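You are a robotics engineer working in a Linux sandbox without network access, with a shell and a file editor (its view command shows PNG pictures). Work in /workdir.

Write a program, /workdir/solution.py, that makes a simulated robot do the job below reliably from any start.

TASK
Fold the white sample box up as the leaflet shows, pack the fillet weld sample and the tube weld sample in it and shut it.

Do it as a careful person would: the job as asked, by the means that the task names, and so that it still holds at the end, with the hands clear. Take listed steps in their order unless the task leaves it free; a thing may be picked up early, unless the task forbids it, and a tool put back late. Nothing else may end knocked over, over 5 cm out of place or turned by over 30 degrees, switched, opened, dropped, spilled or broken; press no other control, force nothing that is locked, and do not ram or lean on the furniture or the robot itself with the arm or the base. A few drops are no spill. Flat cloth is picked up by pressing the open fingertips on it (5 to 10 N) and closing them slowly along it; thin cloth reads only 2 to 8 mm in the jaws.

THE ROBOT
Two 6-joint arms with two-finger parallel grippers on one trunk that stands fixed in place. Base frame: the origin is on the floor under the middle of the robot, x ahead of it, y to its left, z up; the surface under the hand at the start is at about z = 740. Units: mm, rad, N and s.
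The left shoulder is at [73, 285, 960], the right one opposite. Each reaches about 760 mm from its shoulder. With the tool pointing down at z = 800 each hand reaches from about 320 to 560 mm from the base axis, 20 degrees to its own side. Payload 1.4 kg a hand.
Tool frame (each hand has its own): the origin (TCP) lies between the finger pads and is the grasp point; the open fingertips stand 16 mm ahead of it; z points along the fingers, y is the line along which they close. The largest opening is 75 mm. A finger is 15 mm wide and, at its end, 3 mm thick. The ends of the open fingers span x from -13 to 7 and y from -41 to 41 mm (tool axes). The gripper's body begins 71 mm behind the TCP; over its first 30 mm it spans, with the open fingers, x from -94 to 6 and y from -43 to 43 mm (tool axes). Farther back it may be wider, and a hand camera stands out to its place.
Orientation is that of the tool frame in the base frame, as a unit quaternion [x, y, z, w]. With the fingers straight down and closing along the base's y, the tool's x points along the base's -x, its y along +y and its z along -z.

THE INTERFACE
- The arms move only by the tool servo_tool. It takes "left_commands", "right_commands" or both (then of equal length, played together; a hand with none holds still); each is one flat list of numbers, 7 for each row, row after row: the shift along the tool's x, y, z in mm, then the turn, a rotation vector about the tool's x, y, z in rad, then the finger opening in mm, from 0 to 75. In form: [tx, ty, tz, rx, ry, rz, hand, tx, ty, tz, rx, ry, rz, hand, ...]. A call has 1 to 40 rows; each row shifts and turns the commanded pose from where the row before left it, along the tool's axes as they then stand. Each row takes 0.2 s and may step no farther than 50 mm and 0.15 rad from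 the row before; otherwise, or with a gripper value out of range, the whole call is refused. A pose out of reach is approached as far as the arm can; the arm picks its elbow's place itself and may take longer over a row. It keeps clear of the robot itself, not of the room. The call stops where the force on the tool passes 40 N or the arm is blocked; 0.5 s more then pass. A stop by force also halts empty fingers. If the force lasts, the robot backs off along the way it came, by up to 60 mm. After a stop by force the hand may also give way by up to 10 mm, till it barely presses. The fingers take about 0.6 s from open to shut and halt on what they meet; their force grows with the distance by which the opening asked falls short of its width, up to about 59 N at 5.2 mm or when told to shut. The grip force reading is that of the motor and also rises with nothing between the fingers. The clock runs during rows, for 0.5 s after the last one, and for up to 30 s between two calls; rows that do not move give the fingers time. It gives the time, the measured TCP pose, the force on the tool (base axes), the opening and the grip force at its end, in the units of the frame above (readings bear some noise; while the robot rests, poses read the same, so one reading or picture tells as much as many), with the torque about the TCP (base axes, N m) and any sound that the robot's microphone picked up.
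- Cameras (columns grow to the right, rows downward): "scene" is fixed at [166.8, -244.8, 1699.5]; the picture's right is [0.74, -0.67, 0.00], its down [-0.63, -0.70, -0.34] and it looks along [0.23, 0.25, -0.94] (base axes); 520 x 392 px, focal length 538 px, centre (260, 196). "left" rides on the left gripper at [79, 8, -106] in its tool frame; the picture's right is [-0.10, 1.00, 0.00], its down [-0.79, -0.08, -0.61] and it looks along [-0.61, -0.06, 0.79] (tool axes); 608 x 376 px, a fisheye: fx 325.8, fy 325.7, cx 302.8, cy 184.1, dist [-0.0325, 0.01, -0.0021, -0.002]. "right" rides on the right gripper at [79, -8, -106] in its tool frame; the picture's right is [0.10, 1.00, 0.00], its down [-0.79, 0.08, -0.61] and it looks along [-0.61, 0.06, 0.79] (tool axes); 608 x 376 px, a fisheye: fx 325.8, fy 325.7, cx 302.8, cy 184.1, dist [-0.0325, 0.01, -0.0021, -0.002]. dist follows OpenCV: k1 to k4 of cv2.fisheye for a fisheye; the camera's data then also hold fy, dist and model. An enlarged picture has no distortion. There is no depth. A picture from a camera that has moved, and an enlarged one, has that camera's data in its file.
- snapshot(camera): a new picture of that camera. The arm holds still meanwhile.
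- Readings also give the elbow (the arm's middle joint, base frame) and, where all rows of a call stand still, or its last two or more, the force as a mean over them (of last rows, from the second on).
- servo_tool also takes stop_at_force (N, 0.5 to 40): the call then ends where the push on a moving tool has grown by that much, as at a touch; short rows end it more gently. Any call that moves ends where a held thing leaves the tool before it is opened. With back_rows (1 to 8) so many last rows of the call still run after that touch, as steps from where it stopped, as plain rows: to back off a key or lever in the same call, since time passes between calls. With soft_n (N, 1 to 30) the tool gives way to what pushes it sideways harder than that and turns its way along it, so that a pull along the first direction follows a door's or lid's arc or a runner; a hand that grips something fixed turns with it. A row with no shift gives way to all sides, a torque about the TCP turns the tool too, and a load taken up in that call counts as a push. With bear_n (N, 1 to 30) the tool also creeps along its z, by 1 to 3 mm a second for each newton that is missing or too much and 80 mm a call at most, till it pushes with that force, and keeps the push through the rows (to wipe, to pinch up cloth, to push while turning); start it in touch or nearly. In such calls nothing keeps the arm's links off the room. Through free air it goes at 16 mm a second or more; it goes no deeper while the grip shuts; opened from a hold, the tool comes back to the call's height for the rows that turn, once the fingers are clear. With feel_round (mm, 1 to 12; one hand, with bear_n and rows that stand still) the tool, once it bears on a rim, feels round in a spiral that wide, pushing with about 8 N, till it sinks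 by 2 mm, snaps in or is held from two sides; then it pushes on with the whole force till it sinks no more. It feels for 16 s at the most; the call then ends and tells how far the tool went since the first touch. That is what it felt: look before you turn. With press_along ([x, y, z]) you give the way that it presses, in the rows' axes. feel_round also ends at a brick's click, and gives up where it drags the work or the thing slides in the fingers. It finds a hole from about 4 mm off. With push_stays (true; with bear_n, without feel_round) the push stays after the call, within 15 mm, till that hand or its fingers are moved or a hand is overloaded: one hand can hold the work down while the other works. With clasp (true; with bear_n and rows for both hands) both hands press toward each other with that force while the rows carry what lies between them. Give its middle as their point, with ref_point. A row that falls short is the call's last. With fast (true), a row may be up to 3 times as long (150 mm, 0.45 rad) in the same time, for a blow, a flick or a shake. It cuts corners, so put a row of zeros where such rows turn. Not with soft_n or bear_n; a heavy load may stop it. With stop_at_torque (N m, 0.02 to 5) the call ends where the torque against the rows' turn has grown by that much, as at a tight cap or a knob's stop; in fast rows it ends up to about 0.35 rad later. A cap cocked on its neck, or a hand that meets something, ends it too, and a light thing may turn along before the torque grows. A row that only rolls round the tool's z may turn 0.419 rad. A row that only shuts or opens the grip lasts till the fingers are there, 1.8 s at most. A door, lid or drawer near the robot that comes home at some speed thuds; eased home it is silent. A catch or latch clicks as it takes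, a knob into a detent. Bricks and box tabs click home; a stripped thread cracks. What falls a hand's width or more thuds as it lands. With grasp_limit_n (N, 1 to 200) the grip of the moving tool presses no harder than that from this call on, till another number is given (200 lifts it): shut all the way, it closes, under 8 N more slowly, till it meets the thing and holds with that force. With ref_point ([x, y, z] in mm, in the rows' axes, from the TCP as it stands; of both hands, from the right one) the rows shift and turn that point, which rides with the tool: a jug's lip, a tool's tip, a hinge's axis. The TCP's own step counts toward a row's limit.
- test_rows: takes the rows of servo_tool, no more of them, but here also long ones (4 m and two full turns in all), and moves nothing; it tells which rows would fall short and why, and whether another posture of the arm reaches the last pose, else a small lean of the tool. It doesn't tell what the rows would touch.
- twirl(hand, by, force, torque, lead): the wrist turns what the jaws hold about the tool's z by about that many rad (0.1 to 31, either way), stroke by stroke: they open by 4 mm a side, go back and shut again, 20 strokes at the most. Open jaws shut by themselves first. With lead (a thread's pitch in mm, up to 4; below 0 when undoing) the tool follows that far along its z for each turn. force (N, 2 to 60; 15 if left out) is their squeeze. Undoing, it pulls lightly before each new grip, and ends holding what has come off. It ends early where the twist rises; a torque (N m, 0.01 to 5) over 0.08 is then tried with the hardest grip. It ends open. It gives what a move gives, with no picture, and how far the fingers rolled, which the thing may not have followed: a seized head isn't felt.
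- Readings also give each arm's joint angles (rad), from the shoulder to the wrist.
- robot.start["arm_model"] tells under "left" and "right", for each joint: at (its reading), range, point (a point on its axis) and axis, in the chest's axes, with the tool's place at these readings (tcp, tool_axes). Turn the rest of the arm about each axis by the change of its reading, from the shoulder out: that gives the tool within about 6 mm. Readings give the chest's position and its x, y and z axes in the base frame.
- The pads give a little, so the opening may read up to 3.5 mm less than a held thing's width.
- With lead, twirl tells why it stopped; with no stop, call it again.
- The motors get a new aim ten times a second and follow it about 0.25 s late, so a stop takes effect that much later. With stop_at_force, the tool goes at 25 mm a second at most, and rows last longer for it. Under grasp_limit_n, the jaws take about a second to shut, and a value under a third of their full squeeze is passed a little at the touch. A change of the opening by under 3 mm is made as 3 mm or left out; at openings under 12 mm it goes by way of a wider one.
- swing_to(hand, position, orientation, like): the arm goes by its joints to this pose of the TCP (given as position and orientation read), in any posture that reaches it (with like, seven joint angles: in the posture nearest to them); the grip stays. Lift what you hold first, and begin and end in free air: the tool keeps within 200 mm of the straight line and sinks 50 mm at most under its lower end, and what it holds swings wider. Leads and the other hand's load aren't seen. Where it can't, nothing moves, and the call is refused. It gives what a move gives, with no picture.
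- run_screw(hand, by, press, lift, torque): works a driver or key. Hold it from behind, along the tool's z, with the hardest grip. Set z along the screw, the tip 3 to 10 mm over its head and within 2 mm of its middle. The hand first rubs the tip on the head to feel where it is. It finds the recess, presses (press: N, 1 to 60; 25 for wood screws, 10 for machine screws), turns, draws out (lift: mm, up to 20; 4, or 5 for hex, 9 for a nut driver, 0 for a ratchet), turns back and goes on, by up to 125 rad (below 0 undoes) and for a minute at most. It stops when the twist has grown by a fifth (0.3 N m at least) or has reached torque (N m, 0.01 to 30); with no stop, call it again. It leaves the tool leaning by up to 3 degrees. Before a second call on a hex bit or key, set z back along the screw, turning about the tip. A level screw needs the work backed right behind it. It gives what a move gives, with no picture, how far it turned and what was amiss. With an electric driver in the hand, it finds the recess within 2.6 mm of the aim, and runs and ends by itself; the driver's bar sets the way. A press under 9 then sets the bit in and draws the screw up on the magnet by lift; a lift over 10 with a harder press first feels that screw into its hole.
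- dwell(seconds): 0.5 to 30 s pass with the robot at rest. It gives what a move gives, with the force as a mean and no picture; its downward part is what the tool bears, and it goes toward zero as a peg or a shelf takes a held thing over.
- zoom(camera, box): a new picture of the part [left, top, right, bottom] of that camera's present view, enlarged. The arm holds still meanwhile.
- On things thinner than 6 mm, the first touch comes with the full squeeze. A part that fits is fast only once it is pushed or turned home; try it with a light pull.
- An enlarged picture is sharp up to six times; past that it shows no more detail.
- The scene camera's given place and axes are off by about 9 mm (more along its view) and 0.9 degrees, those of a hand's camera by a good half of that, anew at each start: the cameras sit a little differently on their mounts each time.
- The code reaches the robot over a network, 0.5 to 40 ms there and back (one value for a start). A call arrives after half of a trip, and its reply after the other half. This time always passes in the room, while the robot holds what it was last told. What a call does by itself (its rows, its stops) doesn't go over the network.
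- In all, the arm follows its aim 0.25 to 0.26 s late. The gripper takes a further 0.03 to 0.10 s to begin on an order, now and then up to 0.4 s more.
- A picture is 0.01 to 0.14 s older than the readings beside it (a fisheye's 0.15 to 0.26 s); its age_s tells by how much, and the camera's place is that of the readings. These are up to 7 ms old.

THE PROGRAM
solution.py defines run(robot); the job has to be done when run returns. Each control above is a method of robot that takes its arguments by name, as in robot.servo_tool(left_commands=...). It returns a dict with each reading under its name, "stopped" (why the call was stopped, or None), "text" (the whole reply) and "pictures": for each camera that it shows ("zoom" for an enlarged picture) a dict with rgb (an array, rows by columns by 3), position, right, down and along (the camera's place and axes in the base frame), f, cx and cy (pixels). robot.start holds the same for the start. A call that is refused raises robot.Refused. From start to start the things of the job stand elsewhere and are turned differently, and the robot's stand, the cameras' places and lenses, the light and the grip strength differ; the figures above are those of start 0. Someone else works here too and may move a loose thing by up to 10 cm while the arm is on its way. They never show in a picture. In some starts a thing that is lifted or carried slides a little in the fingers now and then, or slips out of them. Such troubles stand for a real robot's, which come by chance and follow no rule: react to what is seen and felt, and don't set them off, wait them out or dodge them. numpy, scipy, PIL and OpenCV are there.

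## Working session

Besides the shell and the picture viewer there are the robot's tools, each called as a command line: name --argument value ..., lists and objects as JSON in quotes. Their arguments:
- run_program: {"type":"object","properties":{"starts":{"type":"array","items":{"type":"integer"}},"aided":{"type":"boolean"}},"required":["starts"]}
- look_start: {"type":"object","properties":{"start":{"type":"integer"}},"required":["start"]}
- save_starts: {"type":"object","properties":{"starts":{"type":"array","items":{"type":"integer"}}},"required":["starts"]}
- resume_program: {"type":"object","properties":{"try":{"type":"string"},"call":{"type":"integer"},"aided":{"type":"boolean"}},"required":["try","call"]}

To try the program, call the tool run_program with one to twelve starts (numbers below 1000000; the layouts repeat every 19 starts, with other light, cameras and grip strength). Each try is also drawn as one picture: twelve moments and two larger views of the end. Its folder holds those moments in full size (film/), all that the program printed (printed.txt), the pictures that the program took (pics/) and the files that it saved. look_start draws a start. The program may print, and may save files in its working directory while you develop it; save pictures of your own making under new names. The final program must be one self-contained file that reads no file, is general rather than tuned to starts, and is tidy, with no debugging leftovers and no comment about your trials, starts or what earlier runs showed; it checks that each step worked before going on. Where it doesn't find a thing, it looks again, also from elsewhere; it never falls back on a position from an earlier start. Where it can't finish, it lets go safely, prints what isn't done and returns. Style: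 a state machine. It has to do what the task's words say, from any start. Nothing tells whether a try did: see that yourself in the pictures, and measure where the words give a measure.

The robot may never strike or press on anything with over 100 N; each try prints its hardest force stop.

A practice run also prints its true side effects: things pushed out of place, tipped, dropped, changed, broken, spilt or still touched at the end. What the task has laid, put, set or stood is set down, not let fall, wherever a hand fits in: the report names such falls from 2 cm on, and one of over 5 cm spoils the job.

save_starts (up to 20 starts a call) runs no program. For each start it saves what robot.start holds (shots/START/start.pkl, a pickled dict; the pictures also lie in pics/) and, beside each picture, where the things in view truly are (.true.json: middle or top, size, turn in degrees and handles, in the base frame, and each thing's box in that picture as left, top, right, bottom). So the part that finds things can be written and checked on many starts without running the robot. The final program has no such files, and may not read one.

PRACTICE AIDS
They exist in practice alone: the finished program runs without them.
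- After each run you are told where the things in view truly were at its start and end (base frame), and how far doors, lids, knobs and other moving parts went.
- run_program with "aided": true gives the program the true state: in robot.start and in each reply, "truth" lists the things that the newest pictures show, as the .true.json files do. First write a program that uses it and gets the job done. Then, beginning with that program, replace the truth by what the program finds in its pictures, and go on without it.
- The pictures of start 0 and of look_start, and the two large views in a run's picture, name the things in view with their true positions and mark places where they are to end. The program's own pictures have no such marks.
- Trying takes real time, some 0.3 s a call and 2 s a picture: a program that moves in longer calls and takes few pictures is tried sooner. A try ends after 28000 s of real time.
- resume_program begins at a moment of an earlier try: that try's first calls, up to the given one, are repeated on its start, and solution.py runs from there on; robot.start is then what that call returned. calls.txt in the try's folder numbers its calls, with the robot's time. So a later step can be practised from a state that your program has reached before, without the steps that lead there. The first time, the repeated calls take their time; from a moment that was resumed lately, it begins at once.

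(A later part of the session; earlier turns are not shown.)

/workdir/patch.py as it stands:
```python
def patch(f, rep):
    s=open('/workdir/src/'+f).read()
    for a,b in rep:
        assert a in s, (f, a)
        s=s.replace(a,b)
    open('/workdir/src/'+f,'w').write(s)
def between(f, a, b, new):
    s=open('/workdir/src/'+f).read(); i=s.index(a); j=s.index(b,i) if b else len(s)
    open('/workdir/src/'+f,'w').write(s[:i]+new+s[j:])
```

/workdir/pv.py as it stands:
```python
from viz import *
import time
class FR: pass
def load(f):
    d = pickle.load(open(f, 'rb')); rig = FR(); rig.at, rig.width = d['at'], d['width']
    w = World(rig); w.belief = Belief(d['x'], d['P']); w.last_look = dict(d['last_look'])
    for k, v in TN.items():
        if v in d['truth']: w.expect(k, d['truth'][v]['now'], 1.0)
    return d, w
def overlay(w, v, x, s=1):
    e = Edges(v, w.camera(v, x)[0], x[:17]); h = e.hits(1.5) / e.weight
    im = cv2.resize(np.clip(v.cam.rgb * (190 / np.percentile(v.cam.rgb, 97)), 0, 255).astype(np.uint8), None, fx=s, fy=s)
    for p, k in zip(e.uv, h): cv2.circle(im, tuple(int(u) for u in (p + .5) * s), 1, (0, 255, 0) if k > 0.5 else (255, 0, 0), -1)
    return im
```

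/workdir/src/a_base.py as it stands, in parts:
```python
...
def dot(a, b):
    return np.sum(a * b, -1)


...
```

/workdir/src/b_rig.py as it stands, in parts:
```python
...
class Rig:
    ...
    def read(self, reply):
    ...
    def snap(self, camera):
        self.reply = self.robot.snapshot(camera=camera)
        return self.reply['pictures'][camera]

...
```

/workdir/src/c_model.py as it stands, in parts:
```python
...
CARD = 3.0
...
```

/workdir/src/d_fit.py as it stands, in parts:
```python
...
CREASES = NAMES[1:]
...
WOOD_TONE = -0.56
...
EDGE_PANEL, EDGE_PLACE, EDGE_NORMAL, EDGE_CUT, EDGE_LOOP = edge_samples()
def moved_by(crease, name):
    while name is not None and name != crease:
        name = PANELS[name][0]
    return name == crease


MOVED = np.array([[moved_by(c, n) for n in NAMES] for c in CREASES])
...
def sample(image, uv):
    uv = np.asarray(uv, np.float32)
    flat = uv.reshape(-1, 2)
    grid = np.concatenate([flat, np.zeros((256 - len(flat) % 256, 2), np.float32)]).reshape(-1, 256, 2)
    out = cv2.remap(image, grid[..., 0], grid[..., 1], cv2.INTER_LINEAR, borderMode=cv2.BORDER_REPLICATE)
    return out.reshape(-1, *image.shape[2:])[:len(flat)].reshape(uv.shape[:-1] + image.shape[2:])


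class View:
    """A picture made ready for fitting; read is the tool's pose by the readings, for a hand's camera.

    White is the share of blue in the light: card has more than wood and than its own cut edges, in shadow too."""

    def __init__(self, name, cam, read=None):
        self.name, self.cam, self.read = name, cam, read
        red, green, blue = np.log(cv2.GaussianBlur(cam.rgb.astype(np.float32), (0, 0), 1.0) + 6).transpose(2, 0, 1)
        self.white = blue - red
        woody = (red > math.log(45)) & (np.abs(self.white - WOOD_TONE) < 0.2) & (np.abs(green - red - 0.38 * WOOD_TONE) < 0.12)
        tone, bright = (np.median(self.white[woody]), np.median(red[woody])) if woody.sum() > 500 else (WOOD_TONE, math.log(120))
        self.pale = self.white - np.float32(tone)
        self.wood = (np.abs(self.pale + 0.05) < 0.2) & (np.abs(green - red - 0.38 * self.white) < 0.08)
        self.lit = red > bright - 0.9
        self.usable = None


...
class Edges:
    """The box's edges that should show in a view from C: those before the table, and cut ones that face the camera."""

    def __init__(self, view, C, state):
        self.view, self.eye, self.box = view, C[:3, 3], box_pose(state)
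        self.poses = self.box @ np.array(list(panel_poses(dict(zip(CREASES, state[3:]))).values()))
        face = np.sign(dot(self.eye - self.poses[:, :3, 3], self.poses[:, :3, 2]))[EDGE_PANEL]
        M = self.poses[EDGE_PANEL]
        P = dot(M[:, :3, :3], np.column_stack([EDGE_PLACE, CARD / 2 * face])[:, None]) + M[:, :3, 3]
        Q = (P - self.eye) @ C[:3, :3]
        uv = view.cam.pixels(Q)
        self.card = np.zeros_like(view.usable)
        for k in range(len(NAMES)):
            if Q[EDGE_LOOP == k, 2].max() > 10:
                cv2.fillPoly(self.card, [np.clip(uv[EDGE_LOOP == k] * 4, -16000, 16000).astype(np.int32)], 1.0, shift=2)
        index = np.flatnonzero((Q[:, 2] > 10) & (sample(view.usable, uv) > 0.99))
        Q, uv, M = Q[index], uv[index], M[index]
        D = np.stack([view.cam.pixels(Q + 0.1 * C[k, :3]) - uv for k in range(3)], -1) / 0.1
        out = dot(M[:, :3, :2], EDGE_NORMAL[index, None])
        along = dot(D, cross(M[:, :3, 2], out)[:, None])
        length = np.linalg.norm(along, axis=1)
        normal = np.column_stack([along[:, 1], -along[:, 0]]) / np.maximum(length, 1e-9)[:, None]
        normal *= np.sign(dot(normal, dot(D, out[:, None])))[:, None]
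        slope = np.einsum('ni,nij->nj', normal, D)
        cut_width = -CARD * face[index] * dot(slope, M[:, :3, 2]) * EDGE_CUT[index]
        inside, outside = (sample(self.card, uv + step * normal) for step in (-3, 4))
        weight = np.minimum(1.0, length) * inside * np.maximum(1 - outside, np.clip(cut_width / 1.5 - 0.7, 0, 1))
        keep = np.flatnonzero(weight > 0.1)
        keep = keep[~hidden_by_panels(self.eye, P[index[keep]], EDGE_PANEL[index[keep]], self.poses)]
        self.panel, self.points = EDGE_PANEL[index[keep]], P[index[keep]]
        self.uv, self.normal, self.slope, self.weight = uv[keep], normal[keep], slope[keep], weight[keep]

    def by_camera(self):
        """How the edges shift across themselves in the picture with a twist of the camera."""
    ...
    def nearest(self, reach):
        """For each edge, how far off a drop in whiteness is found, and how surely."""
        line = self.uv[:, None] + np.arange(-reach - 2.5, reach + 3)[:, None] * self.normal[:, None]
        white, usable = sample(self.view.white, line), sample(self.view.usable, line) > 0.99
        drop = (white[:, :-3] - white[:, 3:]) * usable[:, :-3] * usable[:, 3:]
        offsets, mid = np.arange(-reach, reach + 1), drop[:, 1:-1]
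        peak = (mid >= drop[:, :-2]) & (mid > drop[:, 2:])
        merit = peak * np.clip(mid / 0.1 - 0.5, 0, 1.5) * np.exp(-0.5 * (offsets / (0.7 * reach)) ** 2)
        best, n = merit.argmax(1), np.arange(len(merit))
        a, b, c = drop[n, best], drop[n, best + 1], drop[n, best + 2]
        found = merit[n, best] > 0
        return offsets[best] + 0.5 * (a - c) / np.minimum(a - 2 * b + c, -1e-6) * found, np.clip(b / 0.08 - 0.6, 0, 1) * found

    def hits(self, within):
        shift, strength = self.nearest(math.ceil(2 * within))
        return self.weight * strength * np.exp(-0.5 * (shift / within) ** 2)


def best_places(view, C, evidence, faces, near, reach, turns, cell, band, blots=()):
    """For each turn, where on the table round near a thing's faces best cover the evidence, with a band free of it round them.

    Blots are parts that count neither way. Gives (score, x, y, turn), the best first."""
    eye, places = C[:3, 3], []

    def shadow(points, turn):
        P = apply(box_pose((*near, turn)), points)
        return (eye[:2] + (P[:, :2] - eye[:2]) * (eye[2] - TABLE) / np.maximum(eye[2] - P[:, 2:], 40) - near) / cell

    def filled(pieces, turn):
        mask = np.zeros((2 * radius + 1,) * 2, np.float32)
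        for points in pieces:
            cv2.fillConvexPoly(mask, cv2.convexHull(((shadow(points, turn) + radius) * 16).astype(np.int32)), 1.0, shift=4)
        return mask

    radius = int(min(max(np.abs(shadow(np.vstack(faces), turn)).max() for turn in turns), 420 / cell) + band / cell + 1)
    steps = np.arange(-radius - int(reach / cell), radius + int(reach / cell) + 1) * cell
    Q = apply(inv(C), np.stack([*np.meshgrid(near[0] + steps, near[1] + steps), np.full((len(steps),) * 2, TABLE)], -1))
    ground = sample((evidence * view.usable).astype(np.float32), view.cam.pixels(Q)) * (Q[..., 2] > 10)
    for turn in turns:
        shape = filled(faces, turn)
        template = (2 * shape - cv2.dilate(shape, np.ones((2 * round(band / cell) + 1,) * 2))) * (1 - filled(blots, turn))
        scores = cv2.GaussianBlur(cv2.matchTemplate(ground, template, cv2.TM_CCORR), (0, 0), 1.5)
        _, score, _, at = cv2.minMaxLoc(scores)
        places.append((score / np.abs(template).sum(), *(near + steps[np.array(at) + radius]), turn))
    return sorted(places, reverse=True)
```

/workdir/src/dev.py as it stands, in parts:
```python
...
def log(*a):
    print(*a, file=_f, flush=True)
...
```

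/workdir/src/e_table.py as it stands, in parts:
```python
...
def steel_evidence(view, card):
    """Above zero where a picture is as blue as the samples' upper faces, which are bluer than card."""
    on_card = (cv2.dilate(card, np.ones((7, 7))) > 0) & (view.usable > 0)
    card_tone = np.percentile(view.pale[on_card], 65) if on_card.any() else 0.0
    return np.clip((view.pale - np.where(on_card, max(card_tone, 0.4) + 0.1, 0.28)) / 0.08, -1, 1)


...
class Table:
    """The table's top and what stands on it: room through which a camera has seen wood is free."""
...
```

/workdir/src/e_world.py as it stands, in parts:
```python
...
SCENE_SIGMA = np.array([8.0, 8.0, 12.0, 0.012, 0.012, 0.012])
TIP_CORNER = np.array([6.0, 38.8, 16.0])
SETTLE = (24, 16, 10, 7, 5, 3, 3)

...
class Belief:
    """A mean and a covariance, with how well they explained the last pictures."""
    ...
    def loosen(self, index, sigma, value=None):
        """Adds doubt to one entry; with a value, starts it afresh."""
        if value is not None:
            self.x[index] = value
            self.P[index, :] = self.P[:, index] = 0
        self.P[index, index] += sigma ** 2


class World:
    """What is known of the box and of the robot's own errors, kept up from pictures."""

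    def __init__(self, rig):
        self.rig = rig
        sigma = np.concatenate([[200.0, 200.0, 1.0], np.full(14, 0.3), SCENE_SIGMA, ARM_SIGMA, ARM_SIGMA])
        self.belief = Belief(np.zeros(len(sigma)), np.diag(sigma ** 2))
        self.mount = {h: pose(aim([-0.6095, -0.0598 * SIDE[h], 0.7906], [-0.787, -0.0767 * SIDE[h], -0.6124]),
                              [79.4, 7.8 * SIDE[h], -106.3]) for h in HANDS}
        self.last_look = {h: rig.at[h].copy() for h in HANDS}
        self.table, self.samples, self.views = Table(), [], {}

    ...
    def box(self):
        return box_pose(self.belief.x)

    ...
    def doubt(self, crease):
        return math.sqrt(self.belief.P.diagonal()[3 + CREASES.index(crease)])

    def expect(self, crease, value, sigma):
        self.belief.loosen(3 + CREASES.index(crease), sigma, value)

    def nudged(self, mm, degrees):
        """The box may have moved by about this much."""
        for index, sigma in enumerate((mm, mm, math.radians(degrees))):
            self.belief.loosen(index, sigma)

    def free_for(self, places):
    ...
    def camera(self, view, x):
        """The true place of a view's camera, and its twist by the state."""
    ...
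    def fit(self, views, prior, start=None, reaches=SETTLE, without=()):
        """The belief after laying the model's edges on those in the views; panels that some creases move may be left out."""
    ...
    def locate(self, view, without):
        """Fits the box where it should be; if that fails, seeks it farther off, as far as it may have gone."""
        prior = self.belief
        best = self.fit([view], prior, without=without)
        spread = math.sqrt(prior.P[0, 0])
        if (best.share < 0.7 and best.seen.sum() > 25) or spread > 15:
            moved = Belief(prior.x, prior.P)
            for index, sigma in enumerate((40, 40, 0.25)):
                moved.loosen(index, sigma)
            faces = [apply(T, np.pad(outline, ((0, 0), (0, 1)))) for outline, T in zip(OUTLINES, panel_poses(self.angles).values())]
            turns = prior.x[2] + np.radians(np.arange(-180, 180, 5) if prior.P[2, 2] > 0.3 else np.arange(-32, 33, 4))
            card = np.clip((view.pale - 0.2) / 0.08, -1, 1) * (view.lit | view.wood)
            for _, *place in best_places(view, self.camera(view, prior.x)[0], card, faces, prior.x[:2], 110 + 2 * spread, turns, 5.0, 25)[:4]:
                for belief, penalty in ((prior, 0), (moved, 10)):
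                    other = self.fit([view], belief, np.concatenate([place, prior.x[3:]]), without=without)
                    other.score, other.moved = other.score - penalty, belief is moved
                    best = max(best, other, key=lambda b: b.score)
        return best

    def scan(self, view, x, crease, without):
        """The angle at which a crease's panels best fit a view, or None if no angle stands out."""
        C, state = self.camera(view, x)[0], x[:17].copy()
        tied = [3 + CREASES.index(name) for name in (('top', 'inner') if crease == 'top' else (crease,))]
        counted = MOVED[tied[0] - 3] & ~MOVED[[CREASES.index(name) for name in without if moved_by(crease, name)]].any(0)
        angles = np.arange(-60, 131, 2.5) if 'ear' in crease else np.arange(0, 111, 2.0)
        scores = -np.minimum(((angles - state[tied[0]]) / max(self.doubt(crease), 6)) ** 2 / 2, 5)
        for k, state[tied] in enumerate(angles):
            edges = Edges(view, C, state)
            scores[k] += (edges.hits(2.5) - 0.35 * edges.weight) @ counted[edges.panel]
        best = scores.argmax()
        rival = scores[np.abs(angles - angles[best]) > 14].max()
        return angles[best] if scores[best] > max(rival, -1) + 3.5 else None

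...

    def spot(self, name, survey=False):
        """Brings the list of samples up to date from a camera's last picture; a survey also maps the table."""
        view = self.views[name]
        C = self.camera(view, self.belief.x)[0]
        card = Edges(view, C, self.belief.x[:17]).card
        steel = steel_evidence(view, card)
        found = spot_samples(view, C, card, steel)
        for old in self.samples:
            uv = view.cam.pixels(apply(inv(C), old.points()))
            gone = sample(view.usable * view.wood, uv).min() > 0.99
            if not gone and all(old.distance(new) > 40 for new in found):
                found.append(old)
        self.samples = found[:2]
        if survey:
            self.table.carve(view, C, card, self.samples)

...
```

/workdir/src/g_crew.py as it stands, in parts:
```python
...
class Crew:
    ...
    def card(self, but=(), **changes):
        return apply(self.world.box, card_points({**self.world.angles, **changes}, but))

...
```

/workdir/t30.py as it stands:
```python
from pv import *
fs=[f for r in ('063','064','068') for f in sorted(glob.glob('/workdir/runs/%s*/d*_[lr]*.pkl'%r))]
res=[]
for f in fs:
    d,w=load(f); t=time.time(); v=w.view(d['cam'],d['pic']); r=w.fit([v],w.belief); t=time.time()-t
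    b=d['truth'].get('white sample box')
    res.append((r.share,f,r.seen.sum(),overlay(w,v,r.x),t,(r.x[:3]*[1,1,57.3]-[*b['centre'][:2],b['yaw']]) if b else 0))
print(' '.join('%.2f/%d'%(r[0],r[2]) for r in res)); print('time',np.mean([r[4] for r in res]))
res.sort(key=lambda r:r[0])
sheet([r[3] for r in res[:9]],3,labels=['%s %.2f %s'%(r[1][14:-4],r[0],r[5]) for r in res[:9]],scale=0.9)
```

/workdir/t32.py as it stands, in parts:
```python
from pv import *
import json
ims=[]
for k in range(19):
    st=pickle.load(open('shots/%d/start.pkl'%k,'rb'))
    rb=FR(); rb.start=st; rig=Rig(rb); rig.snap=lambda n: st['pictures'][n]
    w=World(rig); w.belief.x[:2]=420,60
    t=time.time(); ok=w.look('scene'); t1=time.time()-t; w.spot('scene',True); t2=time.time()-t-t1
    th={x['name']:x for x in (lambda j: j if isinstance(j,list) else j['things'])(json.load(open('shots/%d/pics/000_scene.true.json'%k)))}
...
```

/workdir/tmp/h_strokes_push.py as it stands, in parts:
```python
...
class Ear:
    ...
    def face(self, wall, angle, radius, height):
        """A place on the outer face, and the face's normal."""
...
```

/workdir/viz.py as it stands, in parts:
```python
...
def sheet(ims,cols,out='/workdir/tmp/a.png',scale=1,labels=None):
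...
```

```bash
cd /workdir; cat > /tmp/p.py <<'EOF'
import sys; sys.path.insert(0, '/workdir')
from patch import *
patch('d_fit.py', [("""        template = (2 * shape - cv2.dilate(shape, np.ones((2 * round(band / cell) + 1,) * 2))) * (1 - filled(blots, turn))
""", """        counted = 1 - filled(blots, turn)
        shape, ring = shape * counted, (cv2.dilate(shape, np.ones((2 * round(band / cell) + 1,) * 2)) - shape) * counted
        template = (shape / shape.sum() - ring / ring.sum()) / 2
"""), ("(score / np.abs(template).sum(), ", "(score, ")])
patch('e_table.py', [("+ 0.1, 0.28))", "+ 0.1, 0.24))")])
s = open('/workdir/src/e_world.py').read()
a, b = s.index("    def scan(self"), s.index("    def spot(self")
s = s[:a] + '''    def scan(self, view, x, axes, without):
        """The angles, one for each axis of creases, at which the box best fits a view; None if none stand out."""
        C, state = self.camera(view, x)[0], x[:17].copy()
        tied = [[3 + CREASES.index(name) for name in axis] for axis in axes]
        counted = ~MOVED[[CREASES.index(name) for name in without]].any(0)
        spans = [(-60, 130) if 'ear' in axis[0] else (0, 95 if axis[0] in ('top', 'back', 'lid') else 110) for axis in axes]
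        grid = np.array(list(itertools.product(*(np.arange(*span, 2.2 * len(axes)) for span in spans))))
        doubts = np.maximum([self.doubt(axis[0]) for axis in axes], 6)
        scores = -np.minimum((((grid - [x[k[0]] for k in tied]) / doubts) ** 2).sum(1) / 2, 5)
        for n, angles in enumerate(grid):
            for k, angle in zip(tied, angles):
                state[k] = angle
            edges = Edges(view, C, state)
            scores[n] += (edges.hits(1 + 1.5 * len(axes)) - 0.35 * edges.weight) @ counted[edges.panel]
        best = grid[scores.argmax()]
        return best if scores.max() > scores[np.abs(grid - best).max(1) > 14].max() + 3.5 else None

    def look(self, name):
        """Takes a picture and learns from it of the box and its creases; True if it showed the box."""
        view = self.view(name, self.rig.snap(name))
        unknown = [crease for crease in CREASES if self.doubt(crease) > 8]
        seen = self.locate(view, unknown)
        if seen.share < 0.35 and seen.seen.sum() > 25:
            return False
        misfits = [crease for k, crease in enumerate(CREASES, 1) if seen.seen[k] > 12 and seen.matched[k] < 0.3 * seen.seen[k]]
        prior = Belief(self.belief.x, self.belief.P)
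        for group in SOUGHT_TOGETHER:
            axes = [axis for axis in group if axis[0] in unknown or set(misfits) & set(sum(group, ()))]
            rest = [crease for crease in unknown if crease not in sum(axes, ())]
            if axes and not any(moved_by(crease, axes[0][0]) for crease in rest):
                angles = self.scan(view, seen.x, axes, rest)
                for axis, angle in zip(axes, () if angles is None else angles):
                    for k in (3 + CREASES.index(crease) for crease in axis):
                        prior.loosen(k, 4.0, angle)
                        seen.x[k], unknown = angle, rest
        if seen.moved:
            prior.nudge(*SHOVE)
        seen = self.fit([view], prior, seen.x, SETTLE[2:], unknown)
        fits = seen.share > 0.45 and seen.matched.sum() > (20 if prior.P[0, 0] < 15 ** 2 else 60)
        if fits:
            self.belief = seen
        return fits

''' + s[b:]
open('/workdir/src/e_world.py', 'w').write(s)
patch('e_world.py', [("""            for index, sigma in enumerate((40, 40, 0.25)):
                moved.loosen(index, sigma)
""", """            moved.nudge(*SHOVE)
"""), ("SETTLE = (", """SHOVE = (40.0, 15.0)  # mm, degrees
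SOUGHT_TOGETHER = [[(crease,)] for crease in CREASES[:6]] + [[('front',), ('top', 'inner')], [('back',), ('lid',)]] + [[(crease,)] for crease in CREASES[-3:]]
SETTLE = ("""),
("""        self.P[index, index] += sigma ** 2
""", """        self.P[index, index] += sigma ** 2

    def nudge(self, mm, degrees):
        \"\"\"The box may have moved by about this much.\"\"\"
        for index, sigma in enumerate((mm, mm, math.radians(degrees))):
            self.loosen(index, sigma)
"""),
("""    def nudged(self, mm, degrees):
        \"\"\"The box may have moved by about this much.\"\"\"
        for index, sigma in enumerate((mm, mm, math.radians(degrees))):
            self.belief.loosen(index, sigma)
""", """    def nudged(self, mm, degrees):
        self.belief.nudge(mm, degrees)
"""),
("        self.mount = {h", "        self.belief.x[:2] = TABLE_MIDDLE\n        self.mount = {h"),
("TIP_CORNER = ", "TABLE_MIDDLE = np.array([420.0, 40.0])\nTIP_CORNER = "),
])
EOF
python3 /tmp/p.py; python3 t32.py
cat > t33.py <<'EOF'
from pv import *
rng=np.random.default_rng(1)
fs=[f for r in ('063','064','068') for f in sorted(glob.glob('/workdir/runs/%s*/d*_[lr]*.pkl'%r))]
stat={}
for f in fs:
    d,w=load(f); w.rig.snap=lambda n:d['pic']
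    b=d['truth'].get('white sample box'); true=dict(w.angles)
    if not b: continue
    base=Belief(w.belief.x,w.belief.P); ll=dict(w.last_look); out=''
    groups=[g for g in SOUGHT_TOGETHER if abs(true[g[0][0]])>5 or g[-1][0]=='lid' and true['lid']>5]
    for g in [groups[i] for i in rng.permutation(len(groups))[:2]]:
        w.belief=Belief(base.x,base.P); w.last_look=dict(ll); w.nudged(4,1.5); cs=sum(g,())
        for c in cs: w.expect(c,true[c]+rng.normal()*15,30)
        t=time.time(); ok=w.look(d['cam']); t=time.time()-t
        known=ok and w.doubt(cs[0])<8
        err=[w.angles[c]-true[c] for c in cs]; sd=[w.doubt(c) for c in cs]
        if known and max(abs(e) for e in (err if len(cs)<3 else [err[0],(err[1]+err[2])/2]))>4: print('BAD',f[14:],cs,np.array([true[c] for c in cs]),np.array(err),np.array(sd),'%.2f'%w.belief.share)
        stat.setdefault(cs[0].rstrip('+-'),[]).append((known,err[0] if known else 0,t,sd[0] if known else 0))
for k,v in stat.items():
    v=np.array(v,float);n=v[:,0].sum(); print(k,len(v),'known',n,'mean %.1f rms %.1f sd %.1f t %.1f'%(v[:,1].sum()/max(n,1),np.sqrt((v[:,1]**2).sum()/max(n,1)),v[:,3].sum()/max(n,1),v[:,2].mean()))
EOF
python3 t33.py
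```

```text
0 False 0.00/0 [121.  55. -30.] t 0.4 0.0  2976
1 True 0.97/88 [-5.2 14.4 -0.1] t 0.4 0.1  1632
2 False 0.00/0 [ 3. 21.  0.] t 0.4 0.3  2766
3 True 0.98/179 [ 7.5 14.7 -0.1] t 0.5 0.1  fil/fil [ 7. 13.] 2 fil/tub [6. 4.] -4 665
4 True 0.97/162 [-7.5  8.4  0.2] t 0.4 0.1  1451
5 True 0.98/175 [-7.1 -0.4  0.1] t 0.5 0.1  fil/fil [-6. -2.] -11 fil/tub [-21. -14.] 4 671
6 True 0.98/203 [4.5 9.8 1.2] t 0.5 0.2  fil/tub [ 1. -1.] 4 fil/fil [10.  9.] 6 890
7 True 0.95/153 [-2.8 14.6  0.6] t 0.5 0.1  1809
8 False 0.00/0 [-26. -94.  10.] t 0.5 0.4  tub/tub [-3.  5.] 0 2294
9 False 0.00/0 [ 31. -50.  13.] t 0.4 0.5  tub/tub [ 5. -9.] 1 2955
10 True 0.98/191 [-9.6 14.7  0.1] t 0.5 0.2  fil/fil [-9. 15.] 3 1684
11 True 0.95/164 [ 0.7 11.4  0.1] t 0.5 0.3  fil/fil [ 3. 15.] 2 tub/tub [-2. 24.] 2 1600
12 True 0.99/101 [-9.3 -0.7 -1.1] t 0.4 0.1  fil/tub [-13. -18.] 1 1639
13 True 0.91/132 [12.2 -3.5 -0. ] t 0.4 0.4  fil/tub [ 12. -18.] 2 fil/fil [12. -1.] -6 1483
14 True 0.99/83 [ -2.5 -13.9   1.1] t 0.4 0.5  fil/fil [-0. -8.] 2 tub/tub [ -3. -11.] 2 875
15 True 0.98/213 [-5.2  9.4  0.2] t 0.4 0.2  fil/tub [-0.  1.] -0 1556
16 True 0.97/117 [-1.9 -6.3 -0.4] t 0.4 0.1  1500
17 True 0.94/193 [-31.7  -0.8  -0.8] t 0.4 0.1  fil/fil [-36.  -1.] 1 1809
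18 False 0.00/0 [ 89.  25. -31.] t 0.4 0.1  tub/tub [-15.  -5.] 0 3057
BAD 063_start1/d067_left.pkl ('side+',) [85.3] [4.9] [3.] 0.92
BAD 063_start1/d270_right.pkl ('front', 'top', 'inner') [52.  30.1 32.7] [19.8 64.3 60.6] [0.6 3.  3. ] 0.77
BAD 063_start1/d293_right.pkl ('front ear+',) [89.6] [4.4] [4.] 0.78
BAD 064_start1/d339_right.pkl ('side+',) [89.1] [4.3] [0.8] 0.67
BAD 068_start1/d446_right.pkl ('back ear+',) [90.8] [9.] [1.7] 0.75
BAD 068_start1/d499_right.pkl ('flap',) [88.9] [-19.] [1.5] 0.75
BAD 068_start1/d499_right.pkl ('back', 'lid') [89.4 91.2] [-5.2  2.1] [2. 2.] 0.51
BAD 068_start1/d504_right.pkl ('front', 'top', 'inner') [89.5 85.6 93.7] [-20.6 -30.  -38.1] [1.7 3.  3.1] 0.72
front ear 28 known 7.0 mean 1.1 rms 2.1 sd 1.4 t 0.4
side 44 known 34.0 mean 0.7 rms 1.6 sd 1.1 t 0.4
back ear 39 known 14.0 mean 1.1 rms 2.6 sd 1.0 t 0.5
front 10 known 4.0 mean -0.6 rms 14.4 sd 1.1 t 1.3
wing 10 known 5.0 mean -0.2 rms 1.0 sd 2.2 t 0.8
back 2 known 2.0 mean -1.4 rms 4.1 sd 1.6 t 1.3
flap 1 known 1.0 mean -19.0 rms 19.0 sd 1.5 t 0.7
```

```bash
cd /workdir; cat > t34.py <<'EOF'
from pv import *
ims=[];lab=[]
for f,cs in (('063_start1/d270_right',('front','top','inner')),('068_start1/d446_right',('back ear+',)),('064_start1/d339_right',('side+',))):
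    d,w=load('runs/%s.pkl'%f); w.rig.snap=lambda n:d['pic']; true=dict(w.angles)
    v=w.view(d['cam'],d['pic']); r=w.fit([v],w.belief); ims.append(overlay(w,v,r.x)); lab.append('true %.2f'%r.share)
    w.nudged(4,1.5)
    for c in cs: w.expect(c,true[c]+10,30)
    w.look(d['cam']); ims.append(overlay(w,v,w.belief.x)); lab.append(str([round(w.angles[c]) for c in cs])+' %.2f'%w.belief.share)
sheet(ims,2,labels=lab)
EOF
python3 t34.py
```

```text
(no output)
```

View /workdir/tmp/a.png

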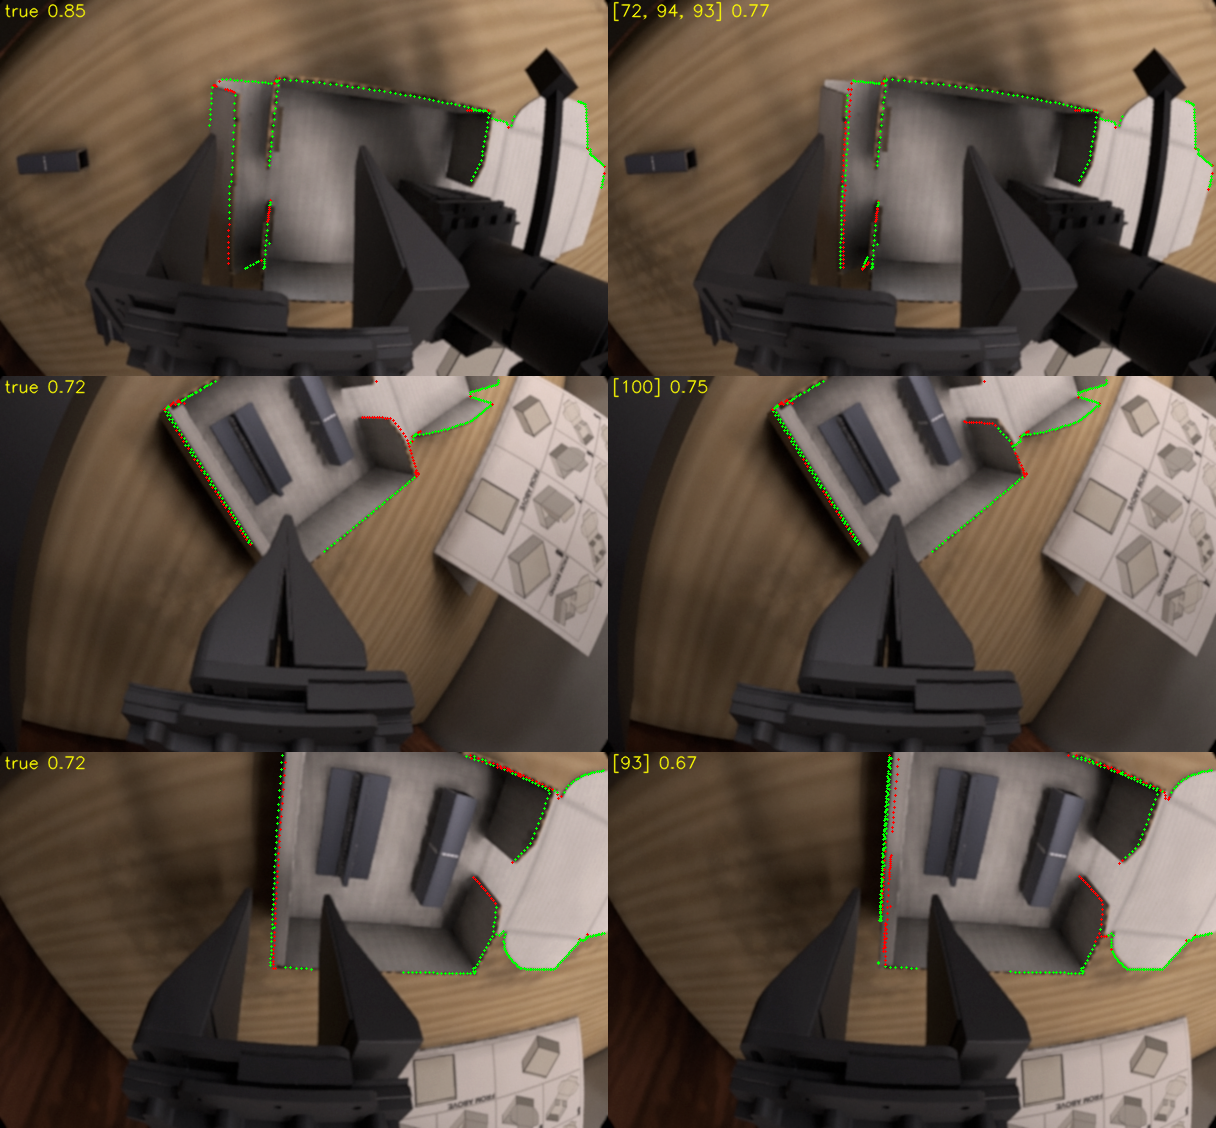

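```bash
cd /workdir; cat > /tmp/p.py <<'EOF'
import sys; sys.path.insert(0, '/workdir')
from patch import *
patch('d_fit.py', [("""        index = np.flatnonzero((Q[:, 2] > 10) & (sample(view.usable, uv) > 0.99))
""", """        index = np.flatnonzero((Q[:, 2] > 10) & (sample(view.usable, uv) > 0.99) & (EDGE_CUT | (face < 0)))
"""),
("""        cut_width = -CARD * face[index] * dot(slope, M[:, :3, 2]) * EDGE_CUT[index]
        inside, outside = (sample(self.card, uv + step * normal) for step in (-3, 4))
        weight = np.minimum(1.0, length) * inside * np.maximum(1 - outside, np.clip(cut_width / 1.5 - 0.7, 0, 1))
""", """        cut_width = np.maximum(-CARD * face[index] * dot(slope, M[:, :3, 2]), 0) * EDGE_CUT[index]
        beyond = uv + cut_width[:, None] * normal
        backed = sample(self.card, beyond + 3 * normal) > 0.5
        weight = np.minimum(1.0, length) * np.where(backed, np.clip(cut_width / 1.5 - 0.5, 0, 1), sample(self.card, uv - 3 * normal))
        uv[backed] = beyond[backed]
"""),
("""        self.uv, self.normal, self.slope, self.weight = uv[keep], normal[keep], slope[keep], weight[keep]
""", """        self.uv, self.normal, self.slope, self.weight = uv[keep], normal[keep], slope[keep], weight[keep]
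        self.sign, self.shaded = np.where(backed[keep], -1.0, 1.0), M[keep, 2, 2] * face[index[keep]] < 0.5
"""),
("""        white, usable = sample(self.view.white, line), sample(self.view.usable, line) > 0.99
        drop = (white[:, :-3] - white[:, 3:]) * usable[:, :-3] * usable[:, 3:]
""", """        pale, light, usable = (sample(image, line) for image in (self.view.pale, self.view.light, self.view.usable))
        drop = self.sign[:, None] * (pale[:, :-3] - pale[:, 3:]) + 0.25 * self.shaded[:, None] * np.maximum(light[:, 3:] - light[:, :-3], 0)
        drop *= usable[:, :-3] * usable[:, 3:] > 0.99
"""),
("""        self.white = blue - red
        woody = (red > math.log(45)) & (np.abs(self.white - WOOD_TONE) < 0.2) & (np.abs(green - red - 0.38 * WOOD_TONE) < 0.12)
        tone, bright = (np.median(self.white[woody]), np.median(red[woody])) if woody.sum() > 500 else (WOOD_TONE, math.log(120))
        self.pale = self.white - np.float32(tone)
        self.wood = (np.abs(self.pale + 0.05) < 0.2) & (np.abs(green - red - 0.38 * self.white) < 0.08)
        self.lit = red > bright - 0.9
""", """        brownish = np.abs(green - red - 0.38 * (blue - red)) < 0.08
        woody = brownish & (red > math.log(45)) & (np.abs(blue - red - WOOD_TONE) < 0.2)
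        tone, bright = (np.median(image[woody]) for image in (blue - red, red)) if woody.sum() > 500 else (WOOD_TONE, math.log(120))
        self.pale, self.light = blue - red - np.float32(tone), red - np.float32(bright)
        self.wood = brownish & (np.abs(self.pale + 0.05) < 0.2)
"""),
("    White is the share of blue in the light: card has more than wood and than its own cut edges, in shadow too.", "    Pale is how much bluer than the table's wood a pixel is: card is, in shadow too, and its cut edges are not."),
("those before the table, and cut ones that face the camera.", "those before the table, and cut faces before other card."),
("how far off a drop in whiteness is found", "how far off a step of its kind is found"),
])
patch('e_world.py', [("(view.lit | view.wood)", "((view.light > -0.9) | view.wood)"),
("""        misfits = [crease for k, crease in enumerate(CREASES, 1) if seen.seen[k] > 12 and seen.matched[k] < 0.3 * seen.seen[k]]
""", """        misfits = {crease for k, crease in enumerate(CREASES, 1) if seen.seen[k] > 12 and seen.matched[k] < 0.3 * seen.seen[k]} - self.fixed
"""), ("set(misfits) & set(sum(group, ()))", "misfits & set(sum(group, ()))"),
("self.table, self.samples, self.views = Table(), [], {}", "self.table, self.samples, self.views, self.fixed = Table(), [], {}, set()")])
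patch('../pv.py', [("    return d, w", "    if w.angles['top'] > 75: w.fixed = set(CREASES[:2] + CREASES[4:9])\n    return d, w")])
EOF
python3 /tmp/p.py; python3 t30.py; python3 t33.py; python3 t34.py
```

```text
0.94/158 0.83/221 0.92/242 0.92/167 0.89/214 0.81/208 0.88/240 0.91/287 0.90/121 0.54/145 0.79/159 0.95/200 0.91/184 0.86/191 0.88/194 0.90/170 0.87/190 0.88/193 0.88/188 0.92/173 0.98/112 0.91/191 0.94/112 0.10/121 0.94/229 0.82/169 0.85/157 0.92/306 0.90/172 0.89/218 0.95/165 0.95/166 0.92/252 0.87/124 0.89/189 0.87/173 0.93/116 0.00/0 0.96/146 0.23/30 0.91/198 0.79/227 0.84/206 0.95/139 0.99/94 0.95/105 0.99/94 0.89/141 0.88/165 0.74/233 0.93/132 0.98/92 0.97/114 0.89/162 0.92/171 0.87/115 0.92/107 0.89/166 0.89/280 0.86/169 0.88/161 0.77/149 0.84/209 0.86/207 0.68/153 0.79/115 0.79/136
time 0.04617237688890144
BAD 063_start1/d223_right.pkl ('side-',) [70.9] [-4.4] [2.2] 0.85
BAD 063_start1/d293_right.pkl ('front ear+',) [89.6] [4.4] [4.] 0.93
BAD 068_start1/d446_right.pkl ('back ear+',) [90.8] [7.1] [1.4] 0.83
BAD 068_start1/d451_left.pkl ('front ear-',) [90.1] [-89.5] [1.6] 0.85
BAD 068_start1/d479_left.pkl ('front', 'top', 'inner') [90.5 85.6 93.6] [-4.2  0.8 -5.9] [3.4 3.7 4. ] 0.90
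BAD 068_start1/d499_right.pkl ('flap',) [88.9] [-19.5] [1.9] 0.84
BAD 068_start1/d499_right.pkl ('back', 'lid') [89.4 91.2] [-4.   2.3] [2. 2.] 0.83
BAD 068_start1/d504_right.pkl ('front', 'top', 'inner') [89.5 85.6 93.7] [-17.6 -79.7 -86. ] [1.  2.4 2.4] 0.77
front ear 28 known 11.0 mean -7.0 rms 27.1 sd 1.6 t 0.3
side 44 known 35.0 mean 0.2 rms 1.1 sd 1.0 t 0.2
back ear 39 known 16.0 mean 0.8 rms 2.0 sd 1.0 t 0.3
front 10 known 4.0 mean -4.8 rms 9.1 sd 1.7 t 1.3
wing 10 known 5.0 mean -0.3 rms 0.9 sd 1.8 t 0.2
back 2 known 2.0 mean -0.9 rms 3.3 sd 1.5 t 1.3
flap 1 known 1.0 mean -19.5 rms 19.5 sd 1.9 t 0.2
```

View /workdir/tmp/a.png

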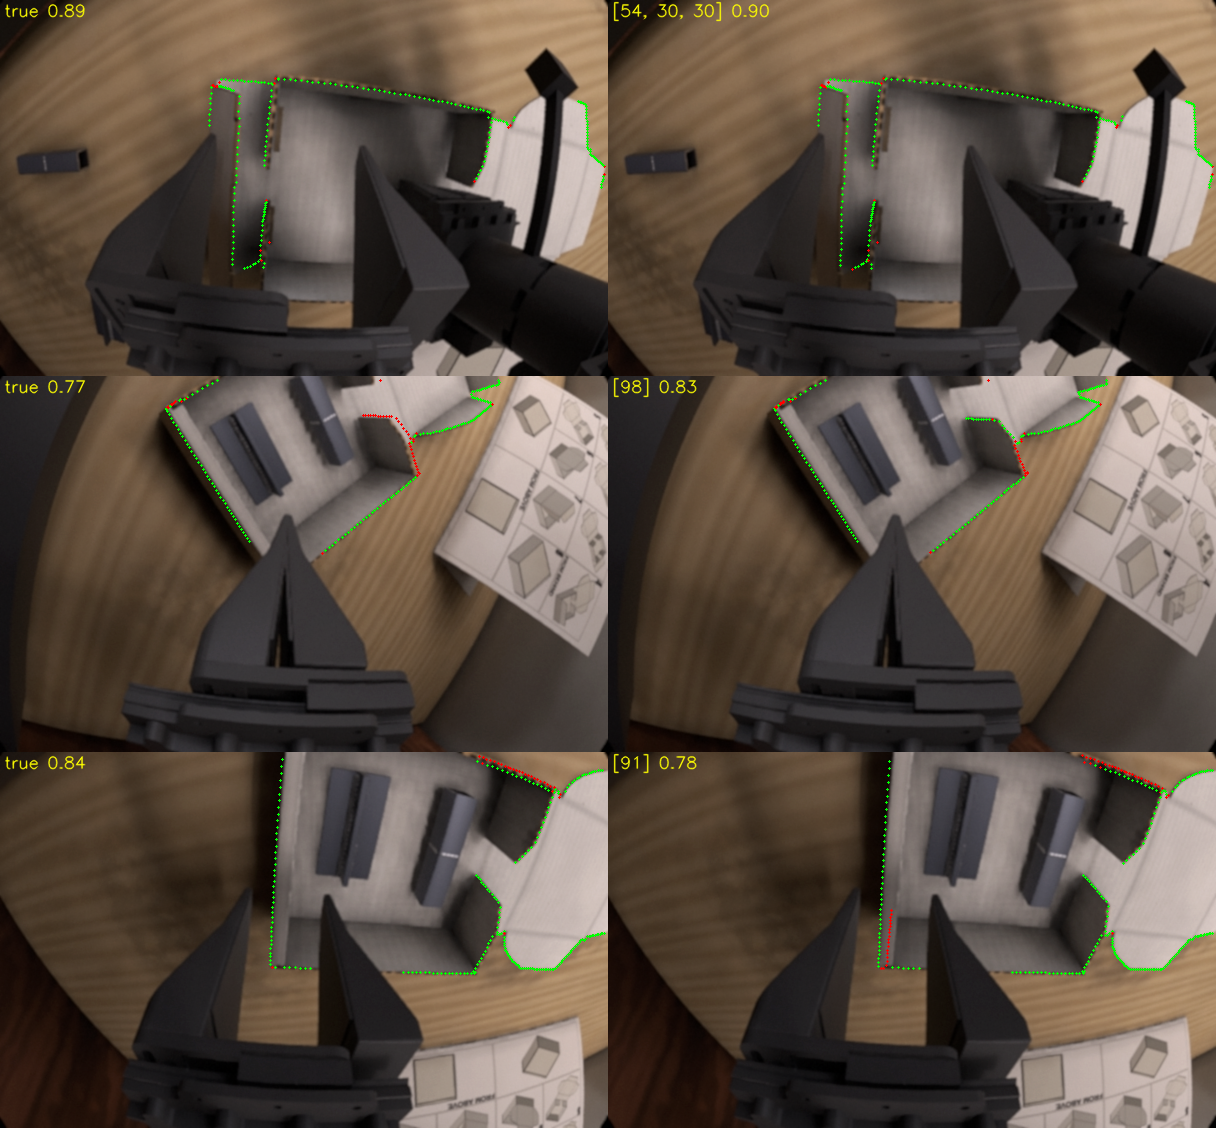

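```bash
cd /workdir
cat > t35.py <<'EOF'
from pv import *
fs=[f for r in ('057','060','063','064','068') for f in sorted(glob.glob('/workdir/runs/%s*/d*_[lr]*.pkl'%r))]
acc={}
for f in fs:
    d,w=load(f)
    if not any(abs(w.angles[c])>60 for c in CREASES[2:6]): continue
    for c in CREASES: w.expect(c,w.angles[c],0.3)
    v=w.view(d['cam'],d['pic']); r=w.fit([v],w.belief,without=CREASES[2:6])
    if r.share<0.8 or r.seen.sum()<80: continue
    e=Edges(v,w.camera(v,r.x)[0],r.x[:17]); ear=(e.panel>=3)&(e.panel<=6)&(e.sign<0)&(e.weight>0.4)
    if not ear.any(): continue
    sh=e.shaded.copy()
    for name,s in (('lum',sh),('chroma',sh*False)):
        e.shaded=s; shift,st=e.nearest(6); mm=shift/np.linalg.norm(e.slope,axis=1)
        acc.setdefault(name,[]).append(np.c_[mm[ear],st[ear]])
for k,a in acc.items():
    a=np.vstack(a); ok=a[:,1]>0.5; print(k,len(a),'found %.2f'%ok.mean(),np.percentile(a[ok,0],[10,25,50,75,90]))
EOF
python3 t35.py
```

```text
lum 1010 found 0.98 [-1.  -0.1  0.5  1.1  1.7]
chroma 1010 found 0.90 [-0.9 -0.   0.5  1.   1.6]
```

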